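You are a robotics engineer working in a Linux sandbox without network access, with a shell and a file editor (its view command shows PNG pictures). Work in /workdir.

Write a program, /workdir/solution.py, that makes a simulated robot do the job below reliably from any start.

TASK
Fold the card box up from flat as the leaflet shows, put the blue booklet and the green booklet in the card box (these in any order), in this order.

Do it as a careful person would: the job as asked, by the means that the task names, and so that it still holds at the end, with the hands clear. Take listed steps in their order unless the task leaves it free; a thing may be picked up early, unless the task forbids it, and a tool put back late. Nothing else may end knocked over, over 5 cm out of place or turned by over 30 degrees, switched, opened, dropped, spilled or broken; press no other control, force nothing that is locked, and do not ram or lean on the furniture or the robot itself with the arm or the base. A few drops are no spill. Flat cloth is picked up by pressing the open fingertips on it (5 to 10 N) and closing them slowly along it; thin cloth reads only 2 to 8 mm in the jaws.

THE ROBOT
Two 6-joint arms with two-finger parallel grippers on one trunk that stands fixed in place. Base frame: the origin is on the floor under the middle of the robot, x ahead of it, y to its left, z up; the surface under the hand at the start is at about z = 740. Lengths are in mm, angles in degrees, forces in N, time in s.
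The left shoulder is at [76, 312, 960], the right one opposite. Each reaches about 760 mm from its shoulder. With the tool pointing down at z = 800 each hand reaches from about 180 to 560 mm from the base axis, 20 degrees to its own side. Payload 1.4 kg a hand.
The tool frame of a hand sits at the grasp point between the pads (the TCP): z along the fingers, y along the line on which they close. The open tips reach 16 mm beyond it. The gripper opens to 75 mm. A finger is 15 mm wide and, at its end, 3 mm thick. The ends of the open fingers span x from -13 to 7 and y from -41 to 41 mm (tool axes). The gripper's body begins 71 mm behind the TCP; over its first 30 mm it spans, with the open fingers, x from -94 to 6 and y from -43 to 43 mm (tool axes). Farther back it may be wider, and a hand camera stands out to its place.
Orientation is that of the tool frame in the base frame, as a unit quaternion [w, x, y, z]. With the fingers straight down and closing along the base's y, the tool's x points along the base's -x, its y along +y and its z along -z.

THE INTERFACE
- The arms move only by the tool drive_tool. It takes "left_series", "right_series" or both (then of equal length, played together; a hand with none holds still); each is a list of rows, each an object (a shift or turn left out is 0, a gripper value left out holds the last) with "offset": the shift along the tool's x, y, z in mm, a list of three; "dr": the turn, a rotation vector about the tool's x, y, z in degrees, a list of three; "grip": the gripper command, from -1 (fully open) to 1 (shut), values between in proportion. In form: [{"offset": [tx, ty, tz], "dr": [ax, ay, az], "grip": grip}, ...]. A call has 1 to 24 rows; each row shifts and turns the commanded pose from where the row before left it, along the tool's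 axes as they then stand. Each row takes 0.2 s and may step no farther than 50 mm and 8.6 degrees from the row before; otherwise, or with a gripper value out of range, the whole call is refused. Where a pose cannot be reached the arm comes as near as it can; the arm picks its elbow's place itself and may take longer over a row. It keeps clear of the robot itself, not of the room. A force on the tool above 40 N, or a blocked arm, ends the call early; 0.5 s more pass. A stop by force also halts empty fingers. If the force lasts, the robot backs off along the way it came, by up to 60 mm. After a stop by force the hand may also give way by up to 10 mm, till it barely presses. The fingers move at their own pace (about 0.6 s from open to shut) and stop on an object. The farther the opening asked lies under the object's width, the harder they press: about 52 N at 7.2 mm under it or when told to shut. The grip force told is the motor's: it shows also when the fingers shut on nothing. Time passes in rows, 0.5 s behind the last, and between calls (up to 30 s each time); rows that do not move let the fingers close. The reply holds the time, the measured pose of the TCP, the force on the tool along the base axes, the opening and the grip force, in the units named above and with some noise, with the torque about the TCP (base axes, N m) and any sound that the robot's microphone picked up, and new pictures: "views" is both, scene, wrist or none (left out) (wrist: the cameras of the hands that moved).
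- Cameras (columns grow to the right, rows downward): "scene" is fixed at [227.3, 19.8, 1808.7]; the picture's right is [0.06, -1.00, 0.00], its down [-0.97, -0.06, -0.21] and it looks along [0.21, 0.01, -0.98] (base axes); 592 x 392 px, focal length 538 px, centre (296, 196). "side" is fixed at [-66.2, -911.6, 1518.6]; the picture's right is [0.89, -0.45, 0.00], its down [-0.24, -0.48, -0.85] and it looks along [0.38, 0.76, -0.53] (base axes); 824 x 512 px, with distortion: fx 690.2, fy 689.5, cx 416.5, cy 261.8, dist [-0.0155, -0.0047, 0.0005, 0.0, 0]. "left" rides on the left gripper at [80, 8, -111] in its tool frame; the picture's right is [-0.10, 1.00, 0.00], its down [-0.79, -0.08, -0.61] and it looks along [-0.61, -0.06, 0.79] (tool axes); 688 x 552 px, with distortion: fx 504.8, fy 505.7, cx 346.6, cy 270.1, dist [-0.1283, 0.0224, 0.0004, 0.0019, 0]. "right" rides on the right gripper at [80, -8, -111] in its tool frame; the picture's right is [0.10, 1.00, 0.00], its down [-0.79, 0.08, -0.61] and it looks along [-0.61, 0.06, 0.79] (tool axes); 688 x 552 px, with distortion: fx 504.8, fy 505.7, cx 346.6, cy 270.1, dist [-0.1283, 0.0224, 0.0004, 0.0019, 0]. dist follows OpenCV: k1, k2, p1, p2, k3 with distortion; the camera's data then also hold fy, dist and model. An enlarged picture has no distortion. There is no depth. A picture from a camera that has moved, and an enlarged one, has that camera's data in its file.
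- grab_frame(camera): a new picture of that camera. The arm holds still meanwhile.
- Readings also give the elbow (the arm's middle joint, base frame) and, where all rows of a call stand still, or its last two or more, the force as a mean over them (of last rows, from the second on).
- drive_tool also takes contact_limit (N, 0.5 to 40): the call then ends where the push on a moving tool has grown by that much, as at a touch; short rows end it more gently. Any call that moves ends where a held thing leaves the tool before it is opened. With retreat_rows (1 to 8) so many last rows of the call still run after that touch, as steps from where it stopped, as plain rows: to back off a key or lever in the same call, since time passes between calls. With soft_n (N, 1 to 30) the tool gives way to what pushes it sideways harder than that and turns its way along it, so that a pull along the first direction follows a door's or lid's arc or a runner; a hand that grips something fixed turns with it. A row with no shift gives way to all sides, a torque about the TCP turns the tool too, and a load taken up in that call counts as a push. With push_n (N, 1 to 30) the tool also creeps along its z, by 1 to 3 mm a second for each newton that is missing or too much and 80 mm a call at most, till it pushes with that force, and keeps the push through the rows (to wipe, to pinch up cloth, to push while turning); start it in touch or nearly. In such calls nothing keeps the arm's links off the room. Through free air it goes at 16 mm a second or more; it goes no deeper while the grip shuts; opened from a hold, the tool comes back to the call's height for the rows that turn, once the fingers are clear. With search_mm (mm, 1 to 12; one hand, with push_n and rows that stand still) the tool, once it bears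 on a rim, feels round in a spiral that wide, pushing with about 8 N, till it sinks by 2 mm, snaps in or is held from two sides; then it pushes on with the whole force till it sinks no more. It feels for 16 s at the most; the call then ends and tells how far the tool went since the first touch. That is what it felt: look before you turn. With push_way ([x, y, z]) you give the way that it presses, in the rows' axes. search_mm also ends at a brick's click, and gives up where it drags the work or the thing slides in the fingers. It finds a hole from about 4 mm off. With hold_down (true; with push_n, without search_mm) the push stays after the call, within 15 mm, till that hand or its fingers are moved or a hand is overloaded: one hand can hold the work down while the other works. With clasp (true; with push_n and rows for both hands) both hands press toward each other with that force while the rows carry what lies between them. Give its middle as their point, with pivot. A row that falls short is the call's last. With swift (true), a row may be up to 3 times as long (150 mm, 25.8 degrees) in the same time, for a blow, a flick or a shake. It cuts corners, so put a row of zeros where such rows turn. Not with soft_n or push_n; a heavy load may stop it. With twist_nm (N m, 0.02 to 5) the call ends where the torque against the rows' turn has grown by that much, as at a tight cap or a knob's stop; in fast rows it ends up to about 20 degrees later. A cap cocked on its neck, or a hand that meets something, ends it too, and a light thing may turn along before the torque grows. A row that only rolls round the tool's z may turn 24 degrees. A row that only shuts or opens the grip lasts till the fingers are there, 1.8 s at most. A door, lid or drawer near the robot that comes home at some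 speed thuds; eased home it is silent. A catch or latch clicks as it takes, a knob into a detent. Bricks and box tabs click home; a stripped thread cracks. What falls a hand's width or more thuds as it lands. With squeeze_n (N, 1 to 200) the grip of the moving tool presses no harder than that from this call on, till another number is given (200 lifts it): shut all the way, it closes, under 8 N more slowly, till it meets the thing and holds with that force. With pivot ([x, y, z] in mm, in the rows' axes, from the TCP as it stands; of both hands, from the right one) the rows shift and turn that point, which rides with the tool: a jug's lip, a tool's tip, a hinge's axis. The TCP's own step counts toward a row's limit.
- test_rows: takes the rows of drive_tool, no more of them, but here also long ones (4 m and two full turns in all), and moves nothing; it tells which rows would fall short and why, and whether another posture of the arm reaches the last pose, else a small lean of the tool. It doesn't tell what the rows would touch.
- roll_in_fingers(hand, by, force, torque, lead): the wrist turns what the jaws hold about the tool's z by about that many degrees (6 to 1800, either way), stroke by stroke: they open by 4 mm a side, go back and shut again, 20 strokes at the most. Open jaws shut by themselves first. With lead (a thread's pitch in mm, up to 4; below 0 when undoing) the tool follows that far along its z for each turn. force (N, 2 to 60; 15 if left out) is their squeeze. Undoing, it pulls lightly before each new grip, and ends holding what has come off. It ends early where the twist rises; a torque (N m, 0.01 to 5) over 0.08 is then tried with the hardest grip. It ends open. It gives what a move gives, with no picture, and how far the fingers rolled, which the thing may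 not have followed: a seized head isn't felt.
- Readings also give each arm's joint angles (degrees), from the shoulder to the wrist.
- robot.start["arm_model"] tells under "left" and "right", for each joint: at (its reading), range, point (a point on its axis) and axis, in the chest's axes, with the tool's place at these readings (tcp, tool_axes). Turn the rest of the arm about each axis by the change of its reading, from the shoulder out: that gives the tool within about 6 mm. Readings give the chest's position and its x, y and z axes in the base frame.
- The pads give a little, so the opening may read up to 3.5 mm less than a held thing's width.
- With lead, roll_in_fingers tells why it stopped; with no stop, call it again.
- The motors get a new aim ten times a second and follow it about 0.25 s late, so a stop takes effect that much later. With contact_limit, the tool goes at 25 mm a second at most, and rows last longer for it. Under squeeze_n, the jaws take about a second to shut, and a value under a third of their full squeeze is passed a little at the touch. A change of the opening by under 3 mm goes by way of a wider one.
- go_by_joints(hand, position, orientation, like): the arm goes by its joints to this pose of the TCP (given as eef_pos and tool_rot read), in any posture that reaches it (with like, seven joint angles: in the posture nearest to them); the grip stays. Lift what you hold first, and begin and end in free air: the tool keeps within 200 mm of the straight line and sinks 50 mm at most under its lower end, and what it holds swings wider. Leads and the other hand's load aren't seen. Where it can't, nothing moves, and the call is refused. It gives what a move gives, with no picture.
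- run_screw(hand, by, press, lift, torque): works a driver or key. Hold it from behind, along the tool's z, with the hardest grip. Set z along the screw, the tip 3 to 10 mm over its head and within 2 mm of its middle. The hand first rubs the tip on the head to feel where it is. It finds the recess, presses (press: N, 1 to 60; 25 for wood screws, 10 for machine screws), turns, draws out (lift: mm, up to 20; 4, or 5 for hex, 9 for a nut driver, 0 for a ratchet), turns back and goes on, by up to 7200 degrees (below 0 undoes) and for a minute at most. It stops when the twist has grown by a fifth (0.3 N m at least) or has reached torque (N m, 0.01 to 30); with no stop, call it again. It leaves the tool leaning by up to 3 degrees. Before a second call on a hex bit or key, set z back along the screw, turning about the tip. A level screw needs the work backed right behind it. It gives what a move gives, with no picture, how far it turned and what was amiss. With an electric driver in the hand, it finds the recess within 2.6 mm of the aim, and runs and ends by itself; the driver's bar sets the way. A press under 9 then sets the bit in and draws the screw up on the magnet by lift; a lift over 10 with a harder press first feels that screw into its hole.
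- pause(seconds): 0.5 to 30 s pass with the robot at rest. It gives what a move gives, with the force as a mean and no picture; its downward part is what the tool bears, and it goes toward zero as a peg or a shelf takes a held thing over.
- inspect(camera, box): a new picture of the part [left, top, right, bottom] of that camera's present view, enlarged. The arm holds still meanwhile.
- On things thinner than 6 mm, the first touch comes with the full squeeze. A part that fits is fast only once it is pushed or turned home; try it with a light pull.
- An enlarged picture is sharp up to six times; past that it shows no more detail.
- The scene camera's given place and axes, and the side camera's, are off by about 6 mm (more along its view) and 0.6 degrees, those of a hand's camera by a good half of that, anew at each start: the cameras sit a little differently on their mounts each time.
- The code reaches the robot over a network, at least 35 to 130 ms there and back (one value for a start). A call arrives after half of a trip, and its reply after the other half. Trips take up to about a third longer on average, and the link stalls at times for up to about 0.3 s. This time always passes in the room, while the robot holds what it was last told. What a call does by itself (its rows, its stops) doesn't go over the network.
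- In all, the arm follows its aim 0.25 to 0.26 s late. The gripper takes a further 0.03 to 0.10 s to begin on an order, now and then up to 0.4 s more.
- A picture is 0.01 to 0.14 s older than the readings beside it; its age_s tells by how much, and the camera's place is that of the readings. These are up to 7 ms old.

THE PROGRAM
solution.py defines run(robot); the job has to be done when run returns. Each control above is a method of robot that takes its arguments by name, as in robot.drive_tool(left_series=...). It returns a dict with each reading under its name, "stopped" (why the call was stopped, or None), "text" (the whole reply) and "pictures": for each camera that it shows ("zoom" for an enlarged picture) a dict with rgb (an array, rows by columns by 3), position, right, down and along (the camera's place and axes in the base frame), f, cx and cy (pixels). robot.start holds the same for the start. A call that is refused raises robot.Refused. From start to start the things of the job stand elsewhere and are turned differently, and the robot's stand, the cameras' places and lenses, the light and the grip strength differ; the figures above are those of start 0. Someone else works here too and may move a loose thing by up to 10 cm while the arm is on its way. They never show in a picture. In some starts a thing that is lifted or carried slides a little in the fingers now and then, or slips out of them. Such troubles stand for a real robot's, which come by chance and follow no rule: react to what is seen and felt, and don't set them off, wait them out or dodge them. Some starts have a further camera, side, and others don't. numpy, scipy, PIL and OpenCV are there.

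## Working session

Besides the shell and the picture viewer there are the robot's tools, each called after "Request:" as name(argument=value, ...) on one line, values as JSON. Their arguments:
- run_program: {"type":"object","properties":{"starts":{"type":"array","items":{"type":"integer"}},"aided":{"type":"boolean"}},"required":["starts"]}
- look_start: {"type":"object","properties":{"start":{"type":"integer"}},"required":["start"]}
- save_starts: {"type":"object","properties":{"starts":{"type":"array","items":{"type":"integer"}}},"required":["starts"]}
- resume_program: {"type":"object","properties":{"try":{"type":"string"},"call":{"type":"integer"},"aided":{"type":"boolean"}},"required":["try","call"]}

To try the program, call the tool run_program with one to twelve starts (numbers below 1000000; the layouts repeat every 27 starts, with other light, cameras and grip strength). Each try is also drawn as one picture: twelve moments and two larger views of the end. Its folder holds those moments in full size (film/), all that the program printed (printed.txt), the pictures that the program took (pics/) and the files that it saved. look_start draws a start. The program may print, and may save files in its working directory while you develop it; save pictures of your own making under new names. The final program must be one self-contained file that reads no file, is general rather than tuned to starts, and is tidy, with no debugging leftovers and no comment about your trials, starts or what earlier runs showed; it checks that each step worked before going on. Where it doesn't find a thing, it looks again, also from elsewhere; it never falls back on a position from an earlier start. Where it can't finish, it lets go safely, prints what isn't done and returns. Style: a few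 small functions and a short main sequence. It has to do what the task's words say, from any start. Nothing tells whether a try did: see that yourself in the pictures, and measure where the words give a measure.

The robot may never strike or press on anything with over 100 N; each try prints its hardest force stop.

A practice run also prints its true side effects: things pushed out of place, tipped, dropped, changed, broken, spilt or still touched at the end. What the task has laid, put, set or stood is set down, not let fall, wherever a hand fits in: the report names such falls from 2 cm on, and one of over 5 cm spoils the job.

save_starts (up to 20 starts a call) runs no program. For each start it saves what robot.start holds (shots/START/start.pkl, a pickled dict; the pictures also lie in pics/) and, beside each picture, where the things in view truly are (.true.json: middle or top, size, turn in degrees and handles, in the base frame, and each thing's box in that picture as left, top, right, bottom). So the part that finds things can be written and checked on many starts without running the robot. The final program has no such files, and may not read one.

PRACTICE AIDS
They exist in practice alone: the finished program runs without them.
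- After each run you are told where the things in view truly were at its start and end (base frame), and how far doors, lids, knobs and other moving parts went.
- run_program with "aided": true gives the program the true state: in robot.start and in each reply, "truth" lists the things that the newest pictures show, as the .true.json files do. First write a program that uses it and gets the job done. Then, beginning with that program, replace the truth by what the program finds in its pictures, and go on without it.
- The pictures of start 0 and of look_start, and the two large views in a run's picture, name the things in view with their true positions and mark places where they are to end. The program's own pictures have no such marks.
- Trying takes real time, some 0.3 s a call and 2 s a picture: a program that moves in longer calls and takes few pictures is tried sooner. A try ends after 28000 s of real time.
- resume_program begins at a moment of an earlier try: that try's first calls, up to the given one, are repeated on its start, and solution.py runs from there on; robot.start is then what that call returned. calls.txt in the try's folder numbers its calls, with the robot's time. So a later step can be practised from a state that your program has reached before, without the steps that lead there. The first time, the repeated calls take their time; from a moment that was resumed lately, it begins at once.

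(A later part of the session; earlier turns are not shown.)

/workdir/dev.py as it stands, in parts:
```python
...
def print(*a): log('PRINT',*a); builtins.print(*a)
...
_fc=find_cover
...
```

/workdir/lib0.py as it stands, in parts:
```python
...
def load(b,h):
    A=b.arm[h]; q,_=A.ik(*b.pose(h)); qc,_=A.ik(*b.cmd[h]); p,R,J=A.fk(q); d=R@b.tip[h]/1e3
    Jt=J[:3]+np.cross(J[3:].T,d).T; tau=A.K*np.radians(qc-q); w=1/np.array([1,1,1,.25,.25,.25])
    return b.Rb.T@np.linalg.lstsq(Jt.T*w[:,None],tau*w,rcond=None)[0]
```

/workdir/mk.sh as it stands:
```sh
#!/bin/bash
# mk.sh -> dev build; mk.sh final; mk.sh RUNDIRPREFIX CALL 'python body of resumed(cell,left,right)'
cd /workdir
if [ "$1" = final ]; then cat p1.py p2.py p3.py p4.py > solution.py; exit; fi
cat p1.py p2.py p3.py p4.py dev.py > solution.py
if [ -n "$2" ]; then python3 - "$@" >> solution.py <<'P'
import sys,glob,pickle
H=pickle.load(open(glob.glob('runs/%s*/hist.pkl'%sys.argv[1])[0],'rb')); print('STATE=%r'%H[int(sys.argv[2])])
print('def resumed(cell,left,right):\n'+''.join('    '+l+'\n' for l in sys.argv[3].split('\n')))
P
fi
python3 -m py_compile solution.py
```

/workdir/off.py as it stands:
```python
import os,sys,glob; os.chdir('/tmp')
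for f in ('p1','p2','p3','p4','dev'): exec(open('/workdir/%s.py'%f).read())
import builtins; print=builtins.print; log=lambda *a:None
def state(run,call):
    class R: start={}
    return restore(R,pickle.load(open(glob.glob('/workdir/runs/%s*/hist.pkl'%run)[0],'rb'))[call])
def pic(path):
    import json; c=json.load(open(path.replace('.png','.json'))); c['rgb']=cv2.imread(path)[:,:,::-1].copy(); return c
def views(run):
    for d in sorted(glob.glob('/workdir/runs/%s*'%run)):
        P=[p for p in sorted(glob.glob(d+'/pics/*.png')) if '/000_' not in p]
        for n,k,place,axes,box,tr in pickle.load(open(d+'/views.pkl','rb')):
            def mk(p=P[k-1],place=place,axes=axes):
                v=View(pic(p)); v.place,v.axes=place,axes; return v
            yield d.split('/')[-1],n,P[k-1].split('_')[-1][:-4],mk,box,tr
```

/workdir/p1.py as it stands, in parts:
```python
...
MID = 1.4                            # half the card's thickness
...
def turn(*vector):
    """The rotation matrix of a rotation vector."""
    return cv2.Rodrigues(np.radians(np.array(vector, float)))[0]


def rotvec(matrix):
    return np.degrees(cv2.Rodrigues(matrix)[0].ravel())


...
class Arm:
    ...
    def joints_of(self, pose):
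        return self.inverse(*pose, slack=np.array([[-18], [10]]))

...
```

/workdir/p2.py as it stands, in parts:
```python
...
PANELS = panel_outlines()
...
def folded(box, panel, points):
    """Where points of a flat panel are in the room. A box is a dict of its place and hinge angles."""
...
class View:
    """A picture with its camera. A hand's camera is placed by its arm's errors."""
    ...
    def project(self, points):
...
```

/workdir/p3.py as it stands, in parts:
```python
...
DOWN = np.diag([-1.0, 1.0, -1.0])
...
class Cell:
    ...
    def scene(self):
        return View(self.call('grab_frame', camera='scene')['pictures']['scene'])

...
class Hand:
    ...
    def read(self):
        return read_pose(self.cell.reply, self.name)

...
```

Request:
run_program(starts=[7,6,5], aided=true)

```text
start 7: the program ran to its end; ended at 501 s after 294 calls; force stops 0; side effects: none; picture: runs/064_start7/film.png
truly, at the start (base frame, mm): card box middle [312.0, 24.0, 753.0], turned -91.0 degrees; blue booklet middle [364.0, 361.0, 763.0], turned -62.0 degrees; card box inside top [316.0, 24.0, 755.0], turned -91.0 degrees; green booklet middle [286.0, -313.0, 763.0], turned 176.0 degrees; card box right inner wall middle [311.0, -148.0, 753.0], turned to 0.0 degrees (shut 90.0, open 0.0); card box right wall top middle [311.0, -121.0, 753.0], turned to 0.0 degrees (shut 90.0, open 0.0); card box right outer wall middle [311.0, -94.0, 753.0], turned to 0.0 degrees (shut 90.0, open 0.0); card box right front ear middle [227.0, -92.0, 753.0], turned to 0.0 degrees (shut 90.0, open 0.0); card box right back ear middle [395.0, -94.0, 753.0], turned to 0.0 degrees (shut 90.0, open 0.0); blue work board middle [302.0, 24.0, 746.0],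 turned -91.0 degrees; card box front wall middle [227.0, 25.0, 753.0], turned to 0.0 degrees (shut 90.0, open 0.0); card box back wall middle [398.0, 23.0, 753.0], turned to 0.0 degrees (shut 90.0, open 0.0); leaflet middle [579.0, -60.0, 873.0], turned -93.0 degrees; card box left outer wall middle [313.0, 141.0, 753.0], turned to 0.0 degrees (shut 90.0, open 0.0); card box left front ear middle [229.0, 141.0, 753.0], turned to 0.0 degrees (shut 90.0, open 0.0); card box left back ear middle [398.0, 140.0, 753.0], turned to 0.0 degrees (shut 90.0, open 0.0)
truly, at the end (base frame, mm): card box middle [408.0, 7.0, 753.0], turned -90.0 degrees; blue booklet middle [364.0, 362.0, 763.0], turned -62.0 degrees; card box inside top [412.0, 7.0, 755.0], turned -90.0 degrees; green booklet middle [286.0, -313.0, 763.0], turned 176.0 degrees; blue paste cloth middle [482.0, -620.0, 767.0], its own corners [[543.0, -620.0, 755.0], [502.0, -696.0, 746.0], [551.0, -654.0, 746.0], [442.0, -529.0, 741.0]], 20% lying open; card box left inner wall middle [407.0, 177.0, 764.0], turned to 18.9 degrees (shut 90.0, open 0.0); card box right inner wall middle [408.0, -164.0, 754.0], turned to -0.0 degrees (shut 90.0, open 0.0); card box left wall top middle [407.0, 152.0, 754.0], turned to 5.4 degrees (shut 90.0, open 0.0); rag tray middle [587.0, -632.0, 747.0], turned -90.0 degrees; card box right front ear middle [334.0, -110.0, 772.0], turned to 0.0 degrees (shut 90.0, open 0.0); card box left front ear middle [355.0, 99.0, 787.0], turned to 86.4 degrees (shut 90.0, open 0.0); card box right wall top middle [408.0, -138.0, 754.0], turned to -0.0 degrees (shut 90.0, open 0.0); card box left outer wall middle [407.0, 125.0, 754.0], turned to 0.3 degrees (shut 90.0, open 0.0); card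 box left back ear middle [472.0, 124.0, 776.0], turned to -4.5 degrees (shut 90.0, open 0.0)
truly, parts that move: card box right inner wall turns from 90 (shut) to 0 (open) degrees: 0 at the start, 0 to 0 on the way, -0 at the end; card box right wall top turns from 90 (shut) to 0 (open) degrees: 0 at the start, 0 to 0 on the way, -0 at the end; card box right outer wall turns from 90 (shut) to 0 (open) degrees: 0 at the start, 0 to 1.2 on the way, 0.3 at the end; card box right front ear turns from 90 (shut) to 0 (open) degrees: 0 at the start, 0 to 0 on the way, 0 at the end; card box right back ear turns from 90 (shut) to 0 (open) degrees: 0 at the start, -77.4 to 0.5 on the way, -30.8 at the end; card box front wall turns from 90 (shut) to 0 (open) degrees: 0 at the start, 0 to 96.2 on the way, 55.8 at the end; card box back wall turns from 90 (shut) to 0 (open) degrees: 0 at the start, 0 to 162.5 on the way, 87.2 at the end; card box left outer wall turns from 90 (shut) to 0 (open) degrees: 0 at the start, -3.2 to 1.6 on the way, 0.3 at the end
Trying to fold the back wall: the back wall does not stay up
Trying to close the left end: the ears of the left end do not stay in
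Trying to close the left end: the tabs of the left end have not clicked
Trying to close the left end: the box is not where it was
Trying to close the left end: the box is not where it was
Trying to close the left end: the box is not where it was
Trying to close the left end: the box is not where it was
Not done: close the left end, close the right end, put the blue booklet in, put the green booklet in

start 6: the program ran to its end; ended at 377 s after 234 calls; force stops 0; side effects: none; picture: runs/064_start6/film.png
truly, at the start (base frame, mm): card box middle [406.0, 104.0, 753.0], turned -90.0 degrees; blue booklet middle [382.0, 463.0, 760.0], turned 69.0 degrees; card box inside top [410.0, 104.0, 755.0], turned -90.0 degrees; green booklet middle [434.0, -214.0, 763.0], turned 42.0 degrees; card box left front ear middle [321.0, 221.0, 753.0], turned to 0.0 degrees (shut 90.0, open 0.0); card box right front ear middle [321.0, -13.0, 753.0], turned to 0.0 degrees (shut 90.0, open 0.0); card box left outer wall middle [405.0, 222.0, 753.0], turned to 0.0 degrees (shut 90.0, open 0.0); card box left wall top middle [405.0, 249.0, 753.0], turned to 0.0 degrees (shut 90.0, open 0.0); card box left inner wall middle [405.0, 276.0, 753.0], turned to 0.0 degrees (shut 90.0, open 0.0); card box front wall middle [320.0, 104.0, 753.0], turned to 0.0 degrees (shut 90.0, open 0.0); card box right outer wall middle [406.0, -13.0, 753.0], turned to 0.0 degrees (shut 90.0, open 0.0); card box right wall top middle [406.0, -41.0, 753.0], turned to 0.0 degrees (shut 90.0, open 0.0); card box right inner wall middle [406.0, -68.0, 753.0], turned to 0.0 degrees (shut 90.0, open 0.0); blue work board middle [396.0, 104.0, 746.0], turned -90.0 degrees; card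 box left back ear middle [490.0, 221.0, 753.0], turned to 0.0 degrees (shut 90.0, open 0.0); card box back wall middle [491.0, 104.0, 753.0], turned to -0.0 degrees (shut 90.0, open 0.0)
truly, at the end (base frame, mm): card box middle [407.0, 103.0, 753.0], turned -89.0 degrees; blue booklet middle [413.0, 136.0, 766.0], turned 91.0 degrees; card box inside top [411.0, 103.0, 755.0], turned -89.0 degrees; green booklet middle [408.0, 64.0, 766.0], turned 91.0 degrees; card box left wall top middle [406.0, 193.0, 802.0], turned to 81.1 degrees (shut 90.0, open 0.0); card box left front ear middle [371.0, 193.0, 777.0], turned to 89.5 degrees (shut 90.0, open 0.0); card box left outer wall middle [406.0, 196.0, 778.0], turned to 89.5 degrees (shut 90.0, open 0.0); card box left inner wall middle [406.0, 189.0, 779.0], turned to 97.9 degrees (shut 90.0, open 0.0); card box left back ear middle [441.0, 193.0, 777.0], turned to 89.5 degrees (shut 90.0, open 0.0); blue paste cloth middle [582.0, -570.0, 767.0], its own corners [[643.0, -570.0, 755.0], [602.0, -646.0, 746.0], [651.0, -604.0, 746.0], [542.0, -479.0, 741.0]], 20% lying open; card box front wall middle [345.0, 102.0, 778.0], turned to 89.3 degrees (shut 90.0, open 0.0)
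truly, parts that move: card box left front ear turns from 90 (shut) to 0 (open) degrees: 0 at the start, 0 to 159.3 on the way, 89.5 at the end; card box right front ear turns from 90 (shut) to 0 (open) degrees: 0 at the start, 0 to 157.4 on the way, 89.5 at the end; card box left outer wall turns from 90 (shut) to 0 (open) degrees: 0 at the start, 0 to 90.6 on the way, 89.5 at the end; card box left wall top turns from 90 (shut) to 0 (open) degrees: 0 at the start, 0 to 99.8 on the way, 81.1 at the end; card box left inner wall turns from 90 (shut) to 0 (open) degrees: 0 at the start, 0 to 106 on the way, 97.9 at the end; card box front wall turns from 90 (shut) to 0 (open) degrees: 0 at the start, 0 to 94.4 on the way, 89.3 at the end; card box right outer wall turns from 90 (shut) to 0 (open) degrees: 0 at the start, 0 to 90.6 on the way, 89.5 at the end; card box right wall top turns from 90 (shut) to 0 (open) degrees: 0 at the start, 0 to 99.7 on the way, 80.2 at the end
Trying to put the blue booklet in: the booklet is not in the jaws

start 5: the program ran to its end; ended at 417 s after 261 calls; force stops 0; side effects: none; picture: runs/064_start5/film.png
truly, at the start (base frame, mm): card box middle [512.0, 23.0, 753.0], turned -90.0 degrees; blue booklet middle [590.0, 303.0, 763.0], turned -4.0 degrees; card box inside top [516.0, 23.0, 755.0], turned -90.0 degrees; green booklet middle [467.0, -241.0, 763.0], turned -26.0 degrees; card box right front ear middle [428.0, -94.0, 753.0], turned to 0.0 degrees (shut 90.0, open 0.0); card box front wall middle [426.0, 23.0, 753.0], turned to 0.0 degrees (shut 90.0, open 0.0); card box right outer wall middle [512.0, -95.0, 753.0], turned to 0.0 degrees (shut 90.0, open 0.0); card box right wall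 top middle [512.0, -122.0, 753.0], turned to 0.0 degrees (shut 90.0, open 0.0); card box right inner wall middle [512.0, -149.0, 753.0], turned to 0.0 degrees (shut 90.0, open 0.0); blue work board middle [502.0, 23.0, 746.0], turned -90.0 degrees; card box left front ear middle [428.0, 140.0, 753.0], turned to 0.0 degrees (shut 90.0, open 0.0); card box right back ear middle [596.0, -94.0, 753.0], turned to 0.0 degrees (shut 90.0, open 0.0); card box left outer wall middle [512.0, 140.0, 753.0], turned to 0.0 degrees (shut 90.0, open 0.0); card box back wall middle [598.0, 23.0, 753.0], turned to 0.0 degrees (shut 90.0, open 0.0); card box left wall top middle [512.0, 168.0, 753.0], turned to 0.0 degrees (shut 90.0, open 0.0); card box left inner wall middle [512.0, 195.0, 753.0], turned to 0.0 degrees (shut 90.0, open 0.0)
truly, at the end (base frame, mm): card box middle [451.0, 24.0, 753.0], turned -90.0 degrees; blue booklet middle [597.0, 302.0, 763.0], turned -4.0 degrees; card box inside top [455.0, 24.0, 755.0], turned -90.0 degrees; green booklet middle [467.0, -241.0, 763.0], turned -26.0 degrees; card box left front ear middle [416.0, 114.0, 776.0], turned to 89.5 degrees (shut 90.0, open 0.0); card box left wall top middle [451.0, 115.0, 802.0], turned to 81.1 degrees (shut 90.0, open 0.0); card box left outer wall middle [451.0, 118.0, 778.0], turned to 89.5 degrees (shut 90.0, open 0.0); card box left inner wall middle [451.0, 111.0, 779.0], turned to 98.0 degrees (shut 90.0, open 0.0)
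truly, parts that move: card box right front ear turns from 90 (shut) to 0 (open) degrees: 0 at the start, 0 to 157.8 on the way, 89.5 at the end; card box front wall turns from 90 (shut) to 0 (open) degrees: 0 at the start, 0 to 94.8 on the way, 89.6 at the end; card box right outer wall turns from 90 (shut) to 0 (open) degrees: 0 at the start, 0 to 90.6 on the way, 89.5 at the end; card box right wall top turns from 90 (shut) to 0 (open) degrees: 0 at the start, 0 to 100.1 on the way, 79.7 at the end; card box right inner wall turns from 90 (shut) to 0 (open) degrees: 0 at the start, 0 to 110.3 on the way, 99.3 at the end; card box left front ear turns from 90 (shut) to 0 (open) degrees: 0 at the start, 0 to 156.7 on the way, 89.5 at the end; card box right back ear turns from 90 (shut) to 0 (open) degrees: 0 at the start, -71 to 158.6 on the way, 89.5 at the end; card box left outer wall turns from 90 (shut) to 0 (open) degrees: 0 at the start, 0 to 90.6 on the way, 89.5 at the end
Trying to put the blue booklet in: something is in the way
Trying to put the blue booklet in: something is in the way
Trying to put the blue booklet in: something is in the way
Trying to put the blue booklet in: something is in the way
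Trying to put the blue booklet in: something is in the way
Trying to put the blue booklet in: something is in the way
Not done: put the blue booklet in, put the green booklet in
```

```bash
cd /workdir; awk '$1>=58 && $1<=132' runs/064_start7/log.txt | grep -v -E "look:|park" | cut -c1-140; echo; awk '$1>=178 && $1<=205' runs/064_start5/log.txt | cut -c1-130 | head -24
```

```text
58 bite_fron:11 r [-35 34 110] e [-4 2 -6] op2.1 fw10 bw44 box[17.8 -4.7 0.7] t45
59 raise_fro:9 r [15 33 139] e [5 1 0] op2.1 fw5 bw67 box[38.8 -4.4 0.7] t68
61 raise_fro:11 r [-33 32 114] e [3 0 4] op2.1 bw47 box[19.8 -4.7 0.7] t48
62 raise_fro:12 l [51 131 118] e [1 1 -2] op0.0  box[19.8 -4.7 0.7] t48
63 raise_fro:14 r [-34 29 28] e [4 -3 4] op2.3 fw70 bw36 box[33.7 1.5 2.7]
64 steady:4 r [-52 28 26] e [6 -1 4] op2.0 fw94 box[5.9 0.5 0.7]
68 FIT n [94, 89, 89] front 95.9/94.3 back 40.3/36.5 [391.8 31.7 -0.3] box[0.2 -0.4 0.2]
69 steady:4 r [-74 30 22] e [-4 1 2] op2.0 fw64 box[0.2 -0.4 1.2]
70 wipe_back:19 l [112 50 19] e [2 0 2] op40.3  box[0.2 -0.4 1.2]
71 wipe_back:21 l [69 52 37] e [4 2 2] op40.2 fw66 bw75 box[0.2 0.6 1.2] t3
72 wipe_back:27 l [66 52 36] e [3 2 2] op40.2 bw80 box[0.2 0.6 1.2] t2
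73 wipe_back:27 l [63 52 34] e [4 2 1] op40.6 bw83 box[0.2 0.6 1.2]
74 wipe_back:27 l [60 52 34] e [2 2 0] op40.6 fw64 bw89 box[0.2 0.6 1.2]
75 wipe_back:27 l [52 52 31] e [-1 2 -1] op40.6 bw104 box[0.2 0.6 1.2]
76 wipe_back:27 l [45 52 29] e [-1 2 -2] op40.5 bw118 box[0.2 0.6 1.2]
77 wipe_back:27 l [41 53 25] e [2 3 -1] op40.5 bw128 box[0.2 0.6 1.2]
78 wipe_back:27 l [37 53 23] e [3 3 0] op40.4 bw135 box[0.2 0.6 1.2]
79 wipe_back:27 l [37 53 21] e [5 3 3] op39.9 rbe-2 bw137 lbe-2 box[0.2 0.6 1.2]
80 wipe_back:27 l [36 52 21] e [5 2 3] op40.2  box[0.2 0.6 1.2]
81 wipe_back:27 l [35 52 20] e [5 2 3] op40.2 rbe-5 bw139 lbe-5 box[0.2 0.6 1.2]
82 wipe_back:32 l [34 53 18] e [1 3 -1] op40.2 rbe-9 bw141 lbe-9 box[0.2 0.6 1.2]
83 wipe_back:32 l [30 54 15] e [-2 4 -3] op40.2 rbe-15 bw144 lbe-15 box[0.2 0.6 1.2]
84 wipe_back:32 l [29 54 12] e [-1 4 -1] op40.1 rbe-23 bw147 lbe-23 box[0.2 0.6 1.2]
87 wipe_back:34 l [51 149 118] e [1 -1 -2] op40.1 rbe-47 bw90 box[1.2 0.6 1.2]
90 FIT n [96, 109, 116] front 65.5/63.8 back 77.8/90.7 left back ear -27.6/-24.5 right back ear -17.6/-47.7 [393.5 33.4 0.4] box[-0.5 -1.2 0
91 wipe_back:19 l [86 51 36] e [2 1 3] op39.9  box[-0.5 -1.2 0.5]
92 wipe_back:21 l [50 54 30] e [-15 4 -5] op40.3 bw111 box[-0.5 -1.2 0.5]
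93 wipe_back:27 l [38 53 24] e [-6 3 -5] op40.3 rbe-24 bw134 box[-0.5 -1.2 0.5]
94 wipe_back:27 l [36 53 21] e [2 3 2] op39.9 bw142 box[-0.5 -1.2 0.5]
95 wipe_back:27 l [35 52 19] e [3 2 3] op39.9 bw145 lbe-24 box[-0.5 -1.2 0.5]
96 wipe_back:27 l [34 52 19] e [4 2 4] op39.9 rbe-26 lbe-26 box[-0.5 -1.2 0.5]
97 wipe_back:27 l [33 53 17] e [3 3 4] op40.2 rbe-28 bw147 lbe-28 box[-0.5 -1.2 0.5]
98 wipe_back:32 l [30 53 15] e [-1 3 -1] op40.1 rbe-35 bw150 lbe-35 box[-0.5 -1.2 0.5]
99 wipe_back:32 l [26 54 10] e [-4 4 -3] op40.1 rbe-48 bw154 lbe-48 box[-0.5 -1.2 0.5]
101 wipe_back:34 l [50 150 119] e [0 0 -1] op40.0 rbe-75 bw95 lbe-39 box[-0.6 -0.2 0.5]
104 FIT n [105, 105, 98] front 65.2/63.6 back 66.2/95.7 left back ear -7.5/-39.4 right back ear -10.3/-75.0 [393.7 32.5 0.5] box[-0.7 0.8 0.
105 wipe_back:19 l [95 51 33] e [1 1 3] op40.1  box[0.3 0.8 0.4]
106 wipe_back:21 l [48 53 30] e [-17 3 -4] op40.4 bw116 box[0.3 0.8 0.4]
107 wipe_back:27 l [36 53 22] e [-6 3 -6] op40.4 rbe-39 bw140 box[0.3 0.8 0.4]
108 wipe_back:27 l [35 53 18] e [2 3 1] op40.0 bw148 box[0.3 0.8 0.4]
109 wipe_back:27 l [34 53 17] e [4 3 4] op40.0 rbe-41 lbe-41 box[0.3 0.8 0.4]
110 wipe_back:32 l [29 54 13] e [-2 4 -4] op40.5 rbe-56 bw156 lbe-56 box[0.3 0.8 0.4]
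111 wipe_back:32 l [25 55 6] e [-4 5 -5] op40.2 rbe-75 bw162 lbe-75 box[0.3 0.8 0.4]
114 wipe_back:34 l [51 151 119] e [1 1 -1] op39.6 bw97 lbe-43 box[0.3 0.8 0.4]
117 FIT n [110, 108, 100] front 65.1/63.4 back 69.3/97.1 left back ear -13.9/-43.6 right back ear -12.5/-77.4 [395.1 34.7 0.7] box[-1.2 -1.4
119 withdraw:5 r [-69 27 25] e [3 -2 5] op2.0 rbe-33 fw58 box[4.8 1.7 1.2]
120 withdraw:8 r op29.9 fw53 box[4.8 1.7 1.2]
121 withdraw:11 r [-94 63 108] e [0 2 -2] op29.9  box[4.8 1.7 1.2]
123 FIT n [245, 250, 241, 246, 222, 247, 164, 163, 244, 243] front 50.8/53.5 back 98.8/97.1 [400.8 35.9 1.3] box[-0.9 0.5 0.6]
126 FIT n [94, 99] front 55.9/53.5 back 99.5/97.1 [402.6 33.5 1.2] box[-2.7 2.9 0.7]
127 take_wall:7 r [-74 32 19] e [-1 0 1] op39.9  box[-2.7 2.9 0.7]
128 take_wall:8 r op1.9  box[-2.7 3.9 0.7]
129 steady:4 r [-65 33 20] e [-2 0 -2] op1.9 rbe-31 fw83 box[-2.7 2.9 0.7]
130 steady:4 r [-60 34 20] e [-1 1 -2] op1.9 fw96 box[-2.7 1.9 1.7]

178 roll_flap:11 r [-23 79 28] e [2 -8 2] op25.9  box[-4.9 4.4 -1]
179 roll_flap:12 r op8.8 rwt69 riw110 box[-3.9 4.4 -1]
180 roll_flap:15 r [-23 84 28] e [2 -6 -1] op9.3 rwt73 riw106 box[-3.9 4.4 0]
181 roll_flap:15 r [-18 78 28] e [7 -12 0] op11.1 rwt79 riw101 box[0.1 10.4 0]
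182 roll_flap:16 r op22.3 riw99 box[0.1 10.4 0]
183 roll_flap:17 r [-26 88 96] e [-1 0 -4] op22.3  box[0.1 8.4 0]
184 withdraw:8 r op50.2  box[0.1 8.4 0]
185 withdraw:11 r [-32 88 138] e [-1 0 -2] op50.2  box[0.1 8.4 0]
186 park:4 r [-168 495 188] e [1 3 0] op50.2  box[0.1 7.4 0]
187 withdraw:5 l [-62 39 24] e [1 1 1] op2.1  box[0.1 6.4 0] t2
188 withdraw:8 l op30.1  box[0.1 6.4 0]
189 withdraw:11 l [-65 75 108] e [-1 2 -2] op30.1  box[0.1 6.4 0]
190 park:4 l [-175 468 186] e [-1 0 -2] op30.1  box[0.1 6.4 0]
191 FIT n [302, 279, 280, 272, 271, 291, 269, 293, 284, 290] front 89.5/89.7 back 92.7/89.5 [436.4 18.4 -0.1] box[-0.1 -1.7 -0.3]
192 COVER blue [577.2 293 774] err [-0.1 1.8] 1 z 763.0 tilt 0
193 pick_book:1 l op74.5  box[0 -1.7 -0.3]
194 pick_book:3 l [135 258 101] e [-4 -2 1] op74.5  box[0 -1.7 -0.3]
195 COVER blue [562.5 285.9 774] err [14.6 8.9] 1 z 763.0 tilt 0
196 pick_book:9 l [125 266 70] e [-1 -1 0] op74.5  box[0 -1.7 -0.3]
197 lower:2 l [126 267 36] e [1 -1 1] op74.5  box[0 -1.7 -0.3]
198 lower:2 l [127 266 19] e [1 -2 25] op74.8  box[0 -1.7 -0.3]
199 withdraw:8 l op74.8  box[0 -1.7 -0.3]
200 withdraw:11 l [113 262 108] e [-12 0 -2] op74.8  box[0 -1.7 -0.3]
201 park:4 l [-176 460 185] e [-4 -1 -3] op74.8  box[0 -1.7 -0.3]
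```

```bash
cd /workdir; cat > t10.py <<'E'
exec(open('/workdir/off.py').read())
def draw(v,box,col=(255,0,0)):
    im=v.picture['rgb'].copy()
    for i,(o,_) in enumerate(PANELS):
        c=np.c_[o,np.full(len(o),MID)]; ring=np.linspace(c,np.roll(c,-1,0),8,axis=1).reshape(-1,3)
        cv2.polylines(im,[v.project(folded(box,i,ring)).astype(np.int32)],True,col,1)
    return im
if __name__=='__main__':
    ims=[]
    for a in sys.argv[1:]:
        r,k=a.split(':')
        for run,n,cam,mk,box,tr in views(r):
            if n==int(k):
                v=mk()
                if isinstance(box,dict): im=draw(v,box)
                else:
                    im=v.picture['rgb'].copy(); f=_fc(v,*box)
                    if f:
                        R=turn(0,0,f[1]); pts=f[0]+np.array([[28,43,0],[-28,43,0],[-28,-43,0],[28,-43,0]])@R.T
                        cv2.polylines(im,[v.project(pts).astype(np.int32)],True,(255,0,0),1)
                ims.append(cv2.resize(im,(int(im.shape[1]*480/im.shape[0]),480))); break
    cv2.imwrite('/workdir/view/a.png',np.hstack(ims)[:,:,::-1])
E
python3 t10.py 064_start7:90 064_start5:195
```

```text
(no output)
```

View /workdir/view/a.png

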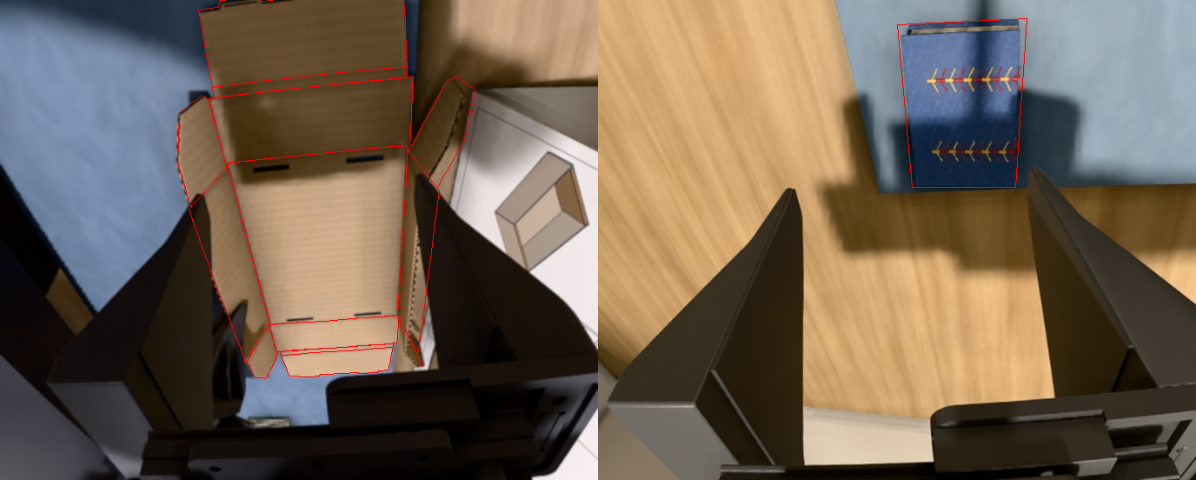

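```bash
cd /workdir; grep -E "COVER|ARM|lower" runs/064_start5/log.txt | cut -c1-150 | head -14; grep -E "COVER|ARM" runs/064_start6/log.txt | cut -c1-150;  cat > t11.py <<'E'
exec(open('/workdir/off.py').read())
c=state('064_start5',195); h=c.hands[0]
print(h.asked[0], rotvec(h.asked[1]@DOWN.T), h.arm.joints_of(h.asked), h.arm.limits)
E
python3 t11.py; ls runs/064_start5/pics | tail -20 | head -6; awk '$1>=186' runs/064_start6/log.txt | grep -E "lay_|lower|STOP|pick" | cut -c1-110
```

```text
ARM [155, 145, 179, 137, 123] [-0.4 -1.3 2.2 -2.2 1.2 -1.5 -17 -1.1 0.1 -1.2 0.8 -4.4 -0.2 0.7 0.6] touch 1.6>0.7
ARM [154, 156, 154, 132, 171] [-0.2 -0.9 1.6 -3.5 -1.2 0.9 -19.6 -5.3 -0.1 -4.5 -0.4 4.6 -0.2 -0.2 0.1] touch -0.6>-0.3
192 COVER blue [577.2 293 774] err [-0.1 1.8] 1 z 763.0 tilt 0
195 COVER blue [562.5 285.9 774] err [14.6 8.9] 1 z 763.0 tilt 0
197 lower:2 l [126 267 36] e [1 -1 1] op74.5  box[0 -1.7 -0.3]
198 lower:2 l [127 266 19] e [1 -2 25] op74.8  box[0 -1.7 -0.3]
204 COVER blue [578 293.1 774] err [0.1 1.7] 1 z 763.0 tilt 0
207 COVER blue [561.5 286.2 774] err [16.6 8.6] 1 z 763.0 tilt 0
209 lower:2 l [124 268 36] e [0 0 1] op74.8  box[0 -1.7 -0.3]
210 lower:2 l [126 267 20] e [2 -1 26] op74.7  box[0 -1.7 -0.3]
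216 COVER blue [579.1 292.8 774] err [0 2] 1 z 763.0 tilt 0
219 COVER blue [563.9 286.2 774] err [15.2 8.6] 1 z 763.0 tilt 0
221 lower:2 l [127 268 36] e [-1 0 1] op74.8  box[0 -1.7 -0.3]
222 lower:2 l [129 267 19] e [2 -1 25] op74.8  box[0 -1.7 -0.3]
ARM [55, 112, 146, 141, 158] [-0.3 0 1.6 1.6 -1.1 1.6 28.4 -2.6 0 8.4 4.1 -1.2 0.5 0 -0.4] touch -1.5>-1.0
ARM [90, 123, 135, 143, 164] [-0.9 -0.6 1.8 1.8 -0.2 -1.2 26.8 -6.1 -0.1 -1.7 1.8 -7 0 -0.1 0] touch -0.8>-0.5
184 COVER blue [392.7 465.5 774] err [-2.9 -2.3] 1 z 759.0 tilt 12
187 COVER blue [387.3 464.4 774] err [2.4 -1.1] -1 z 759.0 tilt 12
198 COVER blue [457.4 516.3 774] err [-2 2.4] -1 z 751.0 tilt 0
201 COVER blue [449.8 518.4 774] err [5.7 0.3] 0 z 751.0 tilt 0
215 COVER blue [422.8 138.1 774] err [0 -0.6] 0 z 766.0 tilt 0
217 COVER green [446.5 -213.6 774] err [-0.6 -0.8] 0 z 763.0 tilt 0
220 COVER green [444.2 -211.5 774] err [1.7 -2.9] -1 z 763.0 tilt 0
234 COVER green [418 64.3 774] err [0.3 -0.8] 0 z 766.0 tilt 0
[570 292.2 836.4] [0.6 -1.1 84.8] [-3.7 66.2 35 78.4 91.1 81.1] [[-146.5 -86.5 35 -86.5 3.5 -116.5]
 [171.5 116.5 173.5 86.5 176.5 116.5]]
262_scene.json
262_scene.png
265_left.json
265_left.png
272_scene.json
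272_scene.png
186 pick_book:3 l [-35 368 99] e [0 0 -1] op74.8  box[-1.1 1.5 -0.5]
188 pick_book:9 l [-28 361 70] e [-1 -1 0] op74.8  box[-1.1 1.5 -0.5]
189 lower:2 l [-26 362 36] e [1 1 1] op74.8  box[-1.1 1.5 -0.5]
190 lower:2 l [-26 362 3] e [0 0 9] op74.7  box[-1.1 1.5 -0.5]
191 pick_book:12 l [-30 361 5] e [-4 -1 -2] op74.8  box[-1.1 1.5 -0.5]
192 pick_book:13 l op0.0  box[-1.1 1.5 -0.5]
199 pick_book:1 l op75.3  box[-1.1 1.4 -0.5]
200 pick_book:3 l [30 414 99] e [1 1 -1] op75.3  box[-1.1 1.4 -0.5]
202 pick_book:9 l [35 417 71] e [-2 2 1] op75.3  box[-1.1 1.4 -0.5]
203 lower:2 l [38 416 38] e [1 1 3] op75.3  box[-1.1 1.4 -0.5]
204 lower:2 l [38 417 -3] e [1 2 3] op75.3  box[-1.1 1.4 -0.5]
205 pick_book:12 l [36 415 -1] e [-1 0 -3] op75.3  box[-1.1 1.4 -0.5]
206 pick_book:13 l op55.7  box[-1.1 1.4 -0.5]
207 lay_bookl:3 l [35 412 73] e [-2 -2 -3] op55.7  box[-1.1 1.4 -0.5]
208 lay_bookl:5 l [-3 35 75] e [-3 -1 -1] op55.7  box[-1.1 1.4 -0.5]
209 lower:2 l [-1 36 29] e [-1 0 1] op55.7  box[-1.1 1.4 -0.5]
210 lay_bookl:9 l [-1 35 13] e [-1 -1 8] op55.7  box[-1.1 1.4 -0.5]
211 lay_bookl:12 l op64.0  box[-1.1 1.4 -0.5]
212 lay_bookl:13 l [-14 36 99] e [1 0 -1] op64.0  box[-1.1 1.4 -0.5]
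218 pick_book:1 r op75.1  box[-1.3 1.4 -0.4]
219 pick_book:3 r [14 304 102] e [1 -2 2] op75.1  box[-1.3 1.4 -0.4]
221 pick_book:9 r [20 315 72] e [-1 0 2] op75.1  box[-1.3 1.4 -0.4]
222 lower:2 r [20 315 38] e [-1 0 3] op75.1  box[-1.3 1.4 -0.4]
223 lower:2 r [22 314 -3] e [1 0 3] op75.1  box[-1.3 1.4 -0.4]
224 pick_book:12 r [18 314 -1] e [-2 0 -2] op75.1  box[-1.3 1.4 -0.4]
225 pick_book:13 r op55.7  box[-1.3 1.4 -0.4]
226 lay_bookl:3 r [17 313 72] e [-3 -1 -4] op55.7  box[-1.3 1.4 -0.4]
227 lay_bookl:5 r [-3 36 73] e [-3 0 -3] op55.7  box[-1.3 1.4 -0.4]
228 lower:2 r [-1 37 27] e [-1 1 -1] op55.7  box[-1.3 1.4 -0.4]
229 lay_bookl:9 r [0 36 8] e [0 0 3] op55.7  box[-1.3 1.4 -0.4]
230 lay_bookl:12 r op64.4  box[-2.3 -0.6 0.6]
231 lay_bookl:13 r [-15 37 98] e [0 1 -2] op64.4  box[-2.3 -0.6 0.6]
```

```bash
cd /workdir; cat > t12.py <<'E'
exec(open('/workdir/t10.py').read().split("if __name__")[0])
# fingertips as the calibrated camera predicts them
ims=[]
for run,call in (('064_start5',195),('064_start5',35),('064_start6',187),('064_start7',90)):
    c=state(run,call); h=c.hands[0]
    for r,n,cam,mk,box,tr in views(run):
        if n==call:
            p=mk().picture; import json
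            e=h.arm.error
            right,down,al=np.array([-0.10,1,0]),np.array([-0.79,-0.08,-0.61]),np.array([-0.61,-0.06,0.79])
            M=Rotation.from_matrix(np.array([right,down,al]).T).as_matrix()
            v=View(p); im=p['rgb'].copy()
            for col,err in (((0,255,0),np.zeros(15)),((255,0,0),e)):
                v.axes=M@turn(*err[12:]); v.place=np.array([80,8,-111.])+v.axes@err[9:12]
                for s in (-1,1):
                    q=v.project(np.array([[7,s*37.5,16],[-13,s*37.5,16.]])); cv2.line(im,tuple(q[0].astype(int)),tuple(q[1].astype(int)),col,1)
            ims.append(im[150:300,170:560]); break
cv2.imwrite('/workdir/view/a.png',cv2.resize(np.vstack([np.hstack(ims[:2]),np.hstack(ims[2:])]),None,fx=1.4,fy=1.4)[:,:,::-1])
E
python3 t12.py
```

```text
(no output)
```

View /workdir/view/a.png

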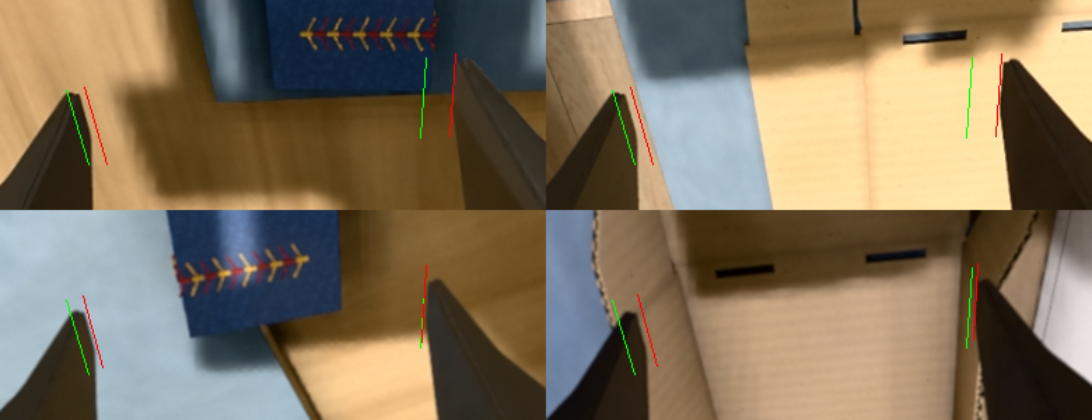

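```bash
cd /workdir; ./mk.sh 064_start5 197 'v=left.view(); log(cell.reply["left_joint angles"], left.arm.joints_of(left.read()), left.pose()[0], rotvec(left.pose()[1]@DOWN.T))
f=find_cover(v,"blue",np.array([570,290,774.]),100)
cover=(np.array([562.5,285.9,774]),-5)
left.move(at_booklet(left,cover,-6),step=7)
v=left.view(); log(cell.reply["left_joint angles"], left.arm.joints_of(left.read()), left.arm.joints_of(left.asked), left.pose()[0], rotvec(left.pose()[1]@DOWN.T))
cell.scene()'
```

```text
(no output)
```

Request:
resume_program(try="064_start5", call=197, aided=true)

```text
start 5: the program ran to its end; ended at 331 s after 4 calls; force stops 0; side effects: none; picture: runs/065_start5/film.png
truly, at the start (base frame, mm): card box middle [512.0, 23.0, 753.0], turned -90.0 degrees; blue booklet middle [590.0, 303.0, 763.0], turned -4.0 degrees; card box inside top [516.0, 23.0, 755.0], turned -90.0 degrees; green booklet middle [467.0, -241.0, 763.0], turned -26.0 degrees; card box right front ear middle [428.0, -94.0, 753.0], turned to 0.0 degrees (shut 90.0, open 0.0); card box front wall middle [426.0, 23.0, 753.0], turned to 0.0 degrees (shut 90.0, open 0.0); card box right outer wall middle [512.0, -95.0, 753.0], turned to 0.0 degrees (shut 90.0, open 0.0); card box right wall top middle [512.0, -122.0, 753.0], turned to 0.0 degrees (shut 90.0, open 0.0); card box right inner wall middle [512.0, -149.0, 753.0], turned to 0.0 degrees (shut 90.0, open 0.0); blue work board middle [502.0, 23.0, 746.0], turned -90.0 degrees; card box left front ear middle [428.0, 140.0, 753.0], turned to 0.0 degrees (shut 90.0, open 0.0); card box right back ear middle [596.0, -94.0, 753.0], turned to 0.0 degrees (shut 90.0, open 0.0); card box left outer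 wall middle [512.0, 140.0, 753.0], turned to 0.0 degrees (shut 90.0, open 0.0); card box back wall middle [598.0, 23.0, 753.0], turned to 0.0 degrees (shut 90.0, open 0.0); card box left wall top middle [512.0, 168.0, 753.0], turned to 0.0 degrees (shut 90.0, open 0.0); card box left inner wall middle [512.0, 195.0, 753.0], turned to 0.0 degrees (shut 90.0, open 0.0)
truly, at the end (base frame, mm): card box middle [451.0, 24.0, 753.0], turned -90.0 degrees; blue booklet middle [590.0, 303.0, 763.0], turned -4.0 degrees; card box inside top [455.0, 24.0, 755.0], turned -90.0 degrees; green booklet middle [467.0, -241.0, 763.0], turned -26.0 degrees; card box left back ear middle [485.0, 115.0, 777.0], turned to 89.5 degrees (shut 90.0, open 0.0); card box left outer wall middle [450.0, 118.0, 778.0], turned to 89.5 degrees (shut 90.0, open 0.0); card box left wall top middle [450.0, 115.0, 802.0], turned to 81.1 degrees (shut 90.0, open 0.0); card box left inner wall middle [450.0, 111.0, 779.0], turned to 98.0 degrees (shut 90.0, open 0.0); card box left front ear middle [416.0, 114.0, 776.0], turned to 89.5 degrees (shut 90.0, open 0.0); card box back wall middle [512.0, 25.0, 778.0], turned to 89.5 degrees (shut 90.0, open 0.0); blue work board middle [502.0, 23.0, 746.0], turned -90.0 degrees; card box front wall middle [389.0, 24.0, 778.0], turned to 89.7 degrees (shut 90.0, open 0.0); card box right back ear middle [486.0, -66.0, 777.0], turned to 89.5 degrees (shut 90.0, open 0.0); card box right inner wall middle [451.0, -62.0, 779.0], turned to 99.3 degrees (shut 90.0, open 0.0); card box right wall top middle [451.0, -66.0, 802.0], turned to 79.7 degrees (shut 90.0, open 0.0); card box right outer wall middle [451.0, -69.0, 778.0], turned to 89.5 degrees (shut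 90.0, open 0.0)
truly, parts that move: card box right front ear turns from 90 (shut) to 0 (open) degrees: 0 at the start, 0 to 157.8 on the way, 89.5 at the end; card box front wall turns from 90 (shut) to 0 (open) degrees: 0 at the start, 0 to 94.8 on the way, 89.7 at the end; card box right outer wall turns from 90 (shut) to 0 (open) degrees: 0 at the start, 0 to 90.6 on the way, 89.5 at the end; card box right wall top turns from 90 (shut) to 0 (open) degrees: 0 at the start, 0 to 100.1 on the way, 79.7 at the end; card box right inner wall turns from 90 (shut) to 0 (open) degrees: 0 at the start, 0 to 110.3 on the way, 99.3 at the end; card box left front ear turns from 90 (shut) to 0 (open) degrees: 0 at the start, 0 to 156.7 on the way, 89.5 at the end; card box right back ear turns from 90 (shut) to 0 (open) degrees: 0 at the start, -71 to 158.6 on the way, 89.5 at the end; card box left outer wall turns from 90 (shut) to 0 (open) degrees: 0 at the start, 0 to 90.6 on the way, 89.5 at the end
```

```bash
cd /workdir; cat runs/065_start5/log.txt | cut -c1-220; ls runs/065_start5/pics runs/065_start5/film | tr '\n' ' '; python3 - <<'E'
import cv2,glob,numpy as np
P=sorted(glob.glob('runs/065_start5/pics/*left.png'))[-2:]; S=sorted(glob.glob('runs/065_start5/pics/*scene.png'))[-1]
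ims=[cv2.resize(cv2.imread(p),(500,400)) for p in P]+[cv2.resize(cv2.imread(S)[40:200,80:280],(500,400))]
cv2.imwrite('view/a.png',np.hstack(ims))
E
```

```text
[-3.6, 70.3, 0.0, 34.9, 75.8, 91.1, 81.1] [-3.6 70.5 34.4 76.2 91.2 81] [125.9 262.6 35.3] [-1.1 -1.4 85.7]
198 COVER blue [582 292.3 774] err [-4.9 2.5] 0 z 763.0 tilt 0
199 resumed:4 l [126 268 36] e [1 0 42] op75.1 lbe89 low89 lwt81 liw98 lfe89 bw89 fw89 rbe89 riw99 rwt79 row89 box[0 -1.7 -0.3]
[-3.6, 70.5, 0.0, 34.3, 76.3, 91.1, 80.7] [-3.7 70.5 34.2 76.3 91.1 80.7] [-3.6 74.9 35 72.2 91.2 80.4] [126 262.9 36.3] [-1.3 -1.4 85.5]
END 201  [139 279 10] [16 -265 10]
runs/065_start5/film: 00_0s.png 01_23s.png 02_52s.png 03_72s.png 04_91s.png 05_111s.png 06_139s.png 07_168s.png 08_202s.png 09_240s.png 10_300s.png 11_331s.png  runs/065_start5/pics: 233_left.json 233_left.png 235_left.json 235_left.png 236_scene.json 236_scene.png 
```

View /workdir/view/a.png

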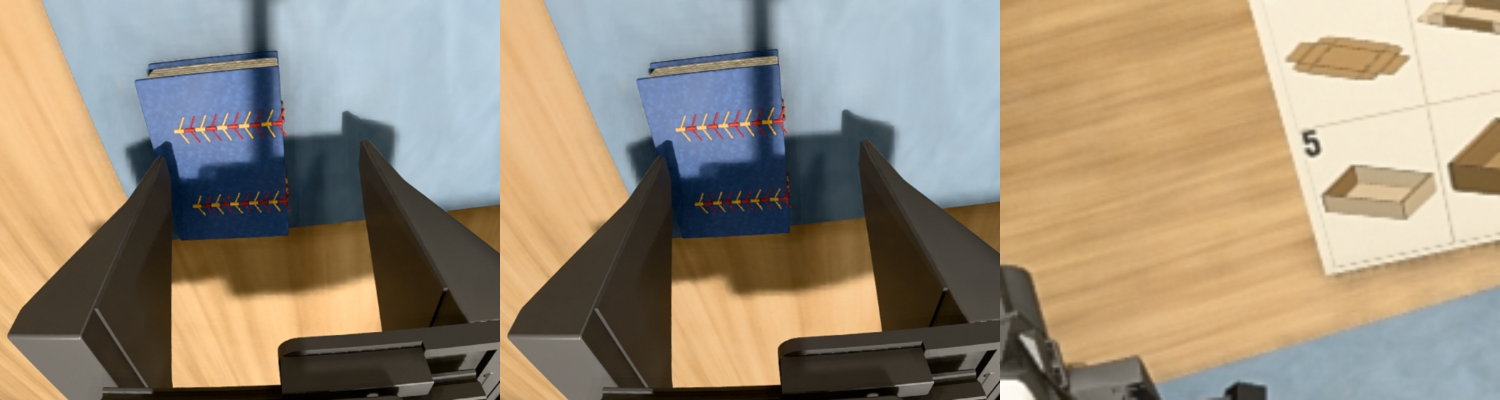

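```bash
cd /workdir; for f in $(ls runs/064_start5/pics/*left.json | tail -6); do python3 -c "import json;print(json.load(open('$f')).get('age_s'),end=' ')"; done; echo; awk '$1>=131 && $1<=255' runs/064_start7/log.txt | grep -E "FIT|HINGE|PRINT|fold_ear:1[24]|sweep_fla|STOP" | cut -c1-120 | head -60
```

```text
0.024 0.048 0.046 0.043 0.049 0.02 
134 FIT n [78, 78, 89] front 98.4/96.2 back 82.3/97.1 [399.6 38 1.7] box[0.3 -2.6 1.2]
148 FIT n [101, 109, 100] front 64.9/64.0 back 73.4/104.3 left back ear -8.8/-43.6 right back ear -26.6/-76.3 [401 34.5 
160 FIT n [95, 101, 103] front 64.8/63.9 back 86.2/105.0 left back ear -26.1/-43.9 right back ear -30.5/-77.1 [400 33.8 
164 FIT n [81] back 85.8/104.5 [399.1 34 2.3] box[0.8 1.4 0.6]
164 HINGE left back ear 0 / -43.9
164 HINGE left front ear 0 / 0.0
166 fold_ear:14 l [87 93 26] e [27 31 4] op55.6 fw89 bw95 lbe24 box[-4 -9.7 -1.4]
171 fold_ear:14 l [-62 63 23] e [-2 1 1] op56.0 lfe22 box[-6.1 -7.7 -0.4]
177 FIT n [91] back 86.6/97.4 [395.1 25.8 1.8] box[-2.1 0.4 0.1]
177 HINGE left back ear 9 / 4.7
177 HINGE left front ear 21 / 22.6
179 fold_ear:14 l [85 83 28] e [25 21 6] op55.9 bw104 low-3 lbe18 lwt2 box[-2 -0.6 0.1]
184 fold_ear:14 l [-50 59 29] e [10 -3 7] op55.9 lfe127 box[-4.1 1.4 1.1]
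190 FIT n [97] back 88.2/97.3 [395.1 28.2 2.2] box[-2.1 -0.9 -0.3]
190 HINGE left back ear 6 / 2.1
190 HINGE left front ear 90 / 88.5
192 fold_ear:14 l [84 89 26] e [24 27 4] op55.8 bw104 low-3 lbe18 lwt2 box[-3 -2 -0.3]
198 FIT n [101] back 86.5/97.4 [391.7 25.5 2.5] box[-0.6 0.7 0.5]
198 HINGE left back ear 6 / 3.0
198 HINGE left front ear 90 / 88.5
204 FIT n [288, 318] front 94.1/55.8 back 49.3/97.4 [381 25 1.2] box[11 1.3 2.7]
207 FIT n [97, 75] front 58.4/55.8 back 6.5/97.4 [393 24 3.6] box[-0.9 2.3 0.3]
214 FIT n [94] back 7.8/97.3 [392.5 28 4.4] box[-1.5 -0.8 0.5]
214 HINGE left back ear 69 / 3.0
214 HINGE left front ear 90 / 88.5
216 sweep_fla:3 l [-25 216 37] e [0 0 1] op0.2  box[-1.5 -0.8 0.5]
217 sweep_fla:4 r [-72 39 77] e [-2 3 -4] op2.1 fw48 box[-7.4 -4.9 0.5] t18
218 sweep_fla:6 l [-25 182 27] e [0 2 -1] op0.2  box[-7.4 -5.9 0.5] t18
219 sweep_fla:7 r [-67 38 20] e [-3 2 -3] op2.1 fw83 bw87 low1 liw19 lwt19 box[-2.4 -2.8 0.5]
219 sweep_fla:7 l [-21 176 26] e [4 3 -3] op0.2  box[-2.4 -2.8 0.5]
220 sweep_fla:10 l [-25 134 71] e [0 -1 -1] op0.2 lwt5 box[-2.4 -2.8 0.5]
221 sweep_fla:13 l [-24 131 75] e [1 -4 3] op49.9  box[-2.4 -0.7 0.5]
222 sweep_fla:14 l [-26 90 87] e [-1 -6 4] op49.9  box[-2.4 -0.7 0.5]
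224 sweep_fla:16 l [-25 75 84] e [0 -3 2] op49.9  box[-2.4 -0.7 0.5]
225 sweep_fla:17 l [-28 67 65] e [-3 2 -6] op49.9  box[-2.4 -0.7 0.5]
```

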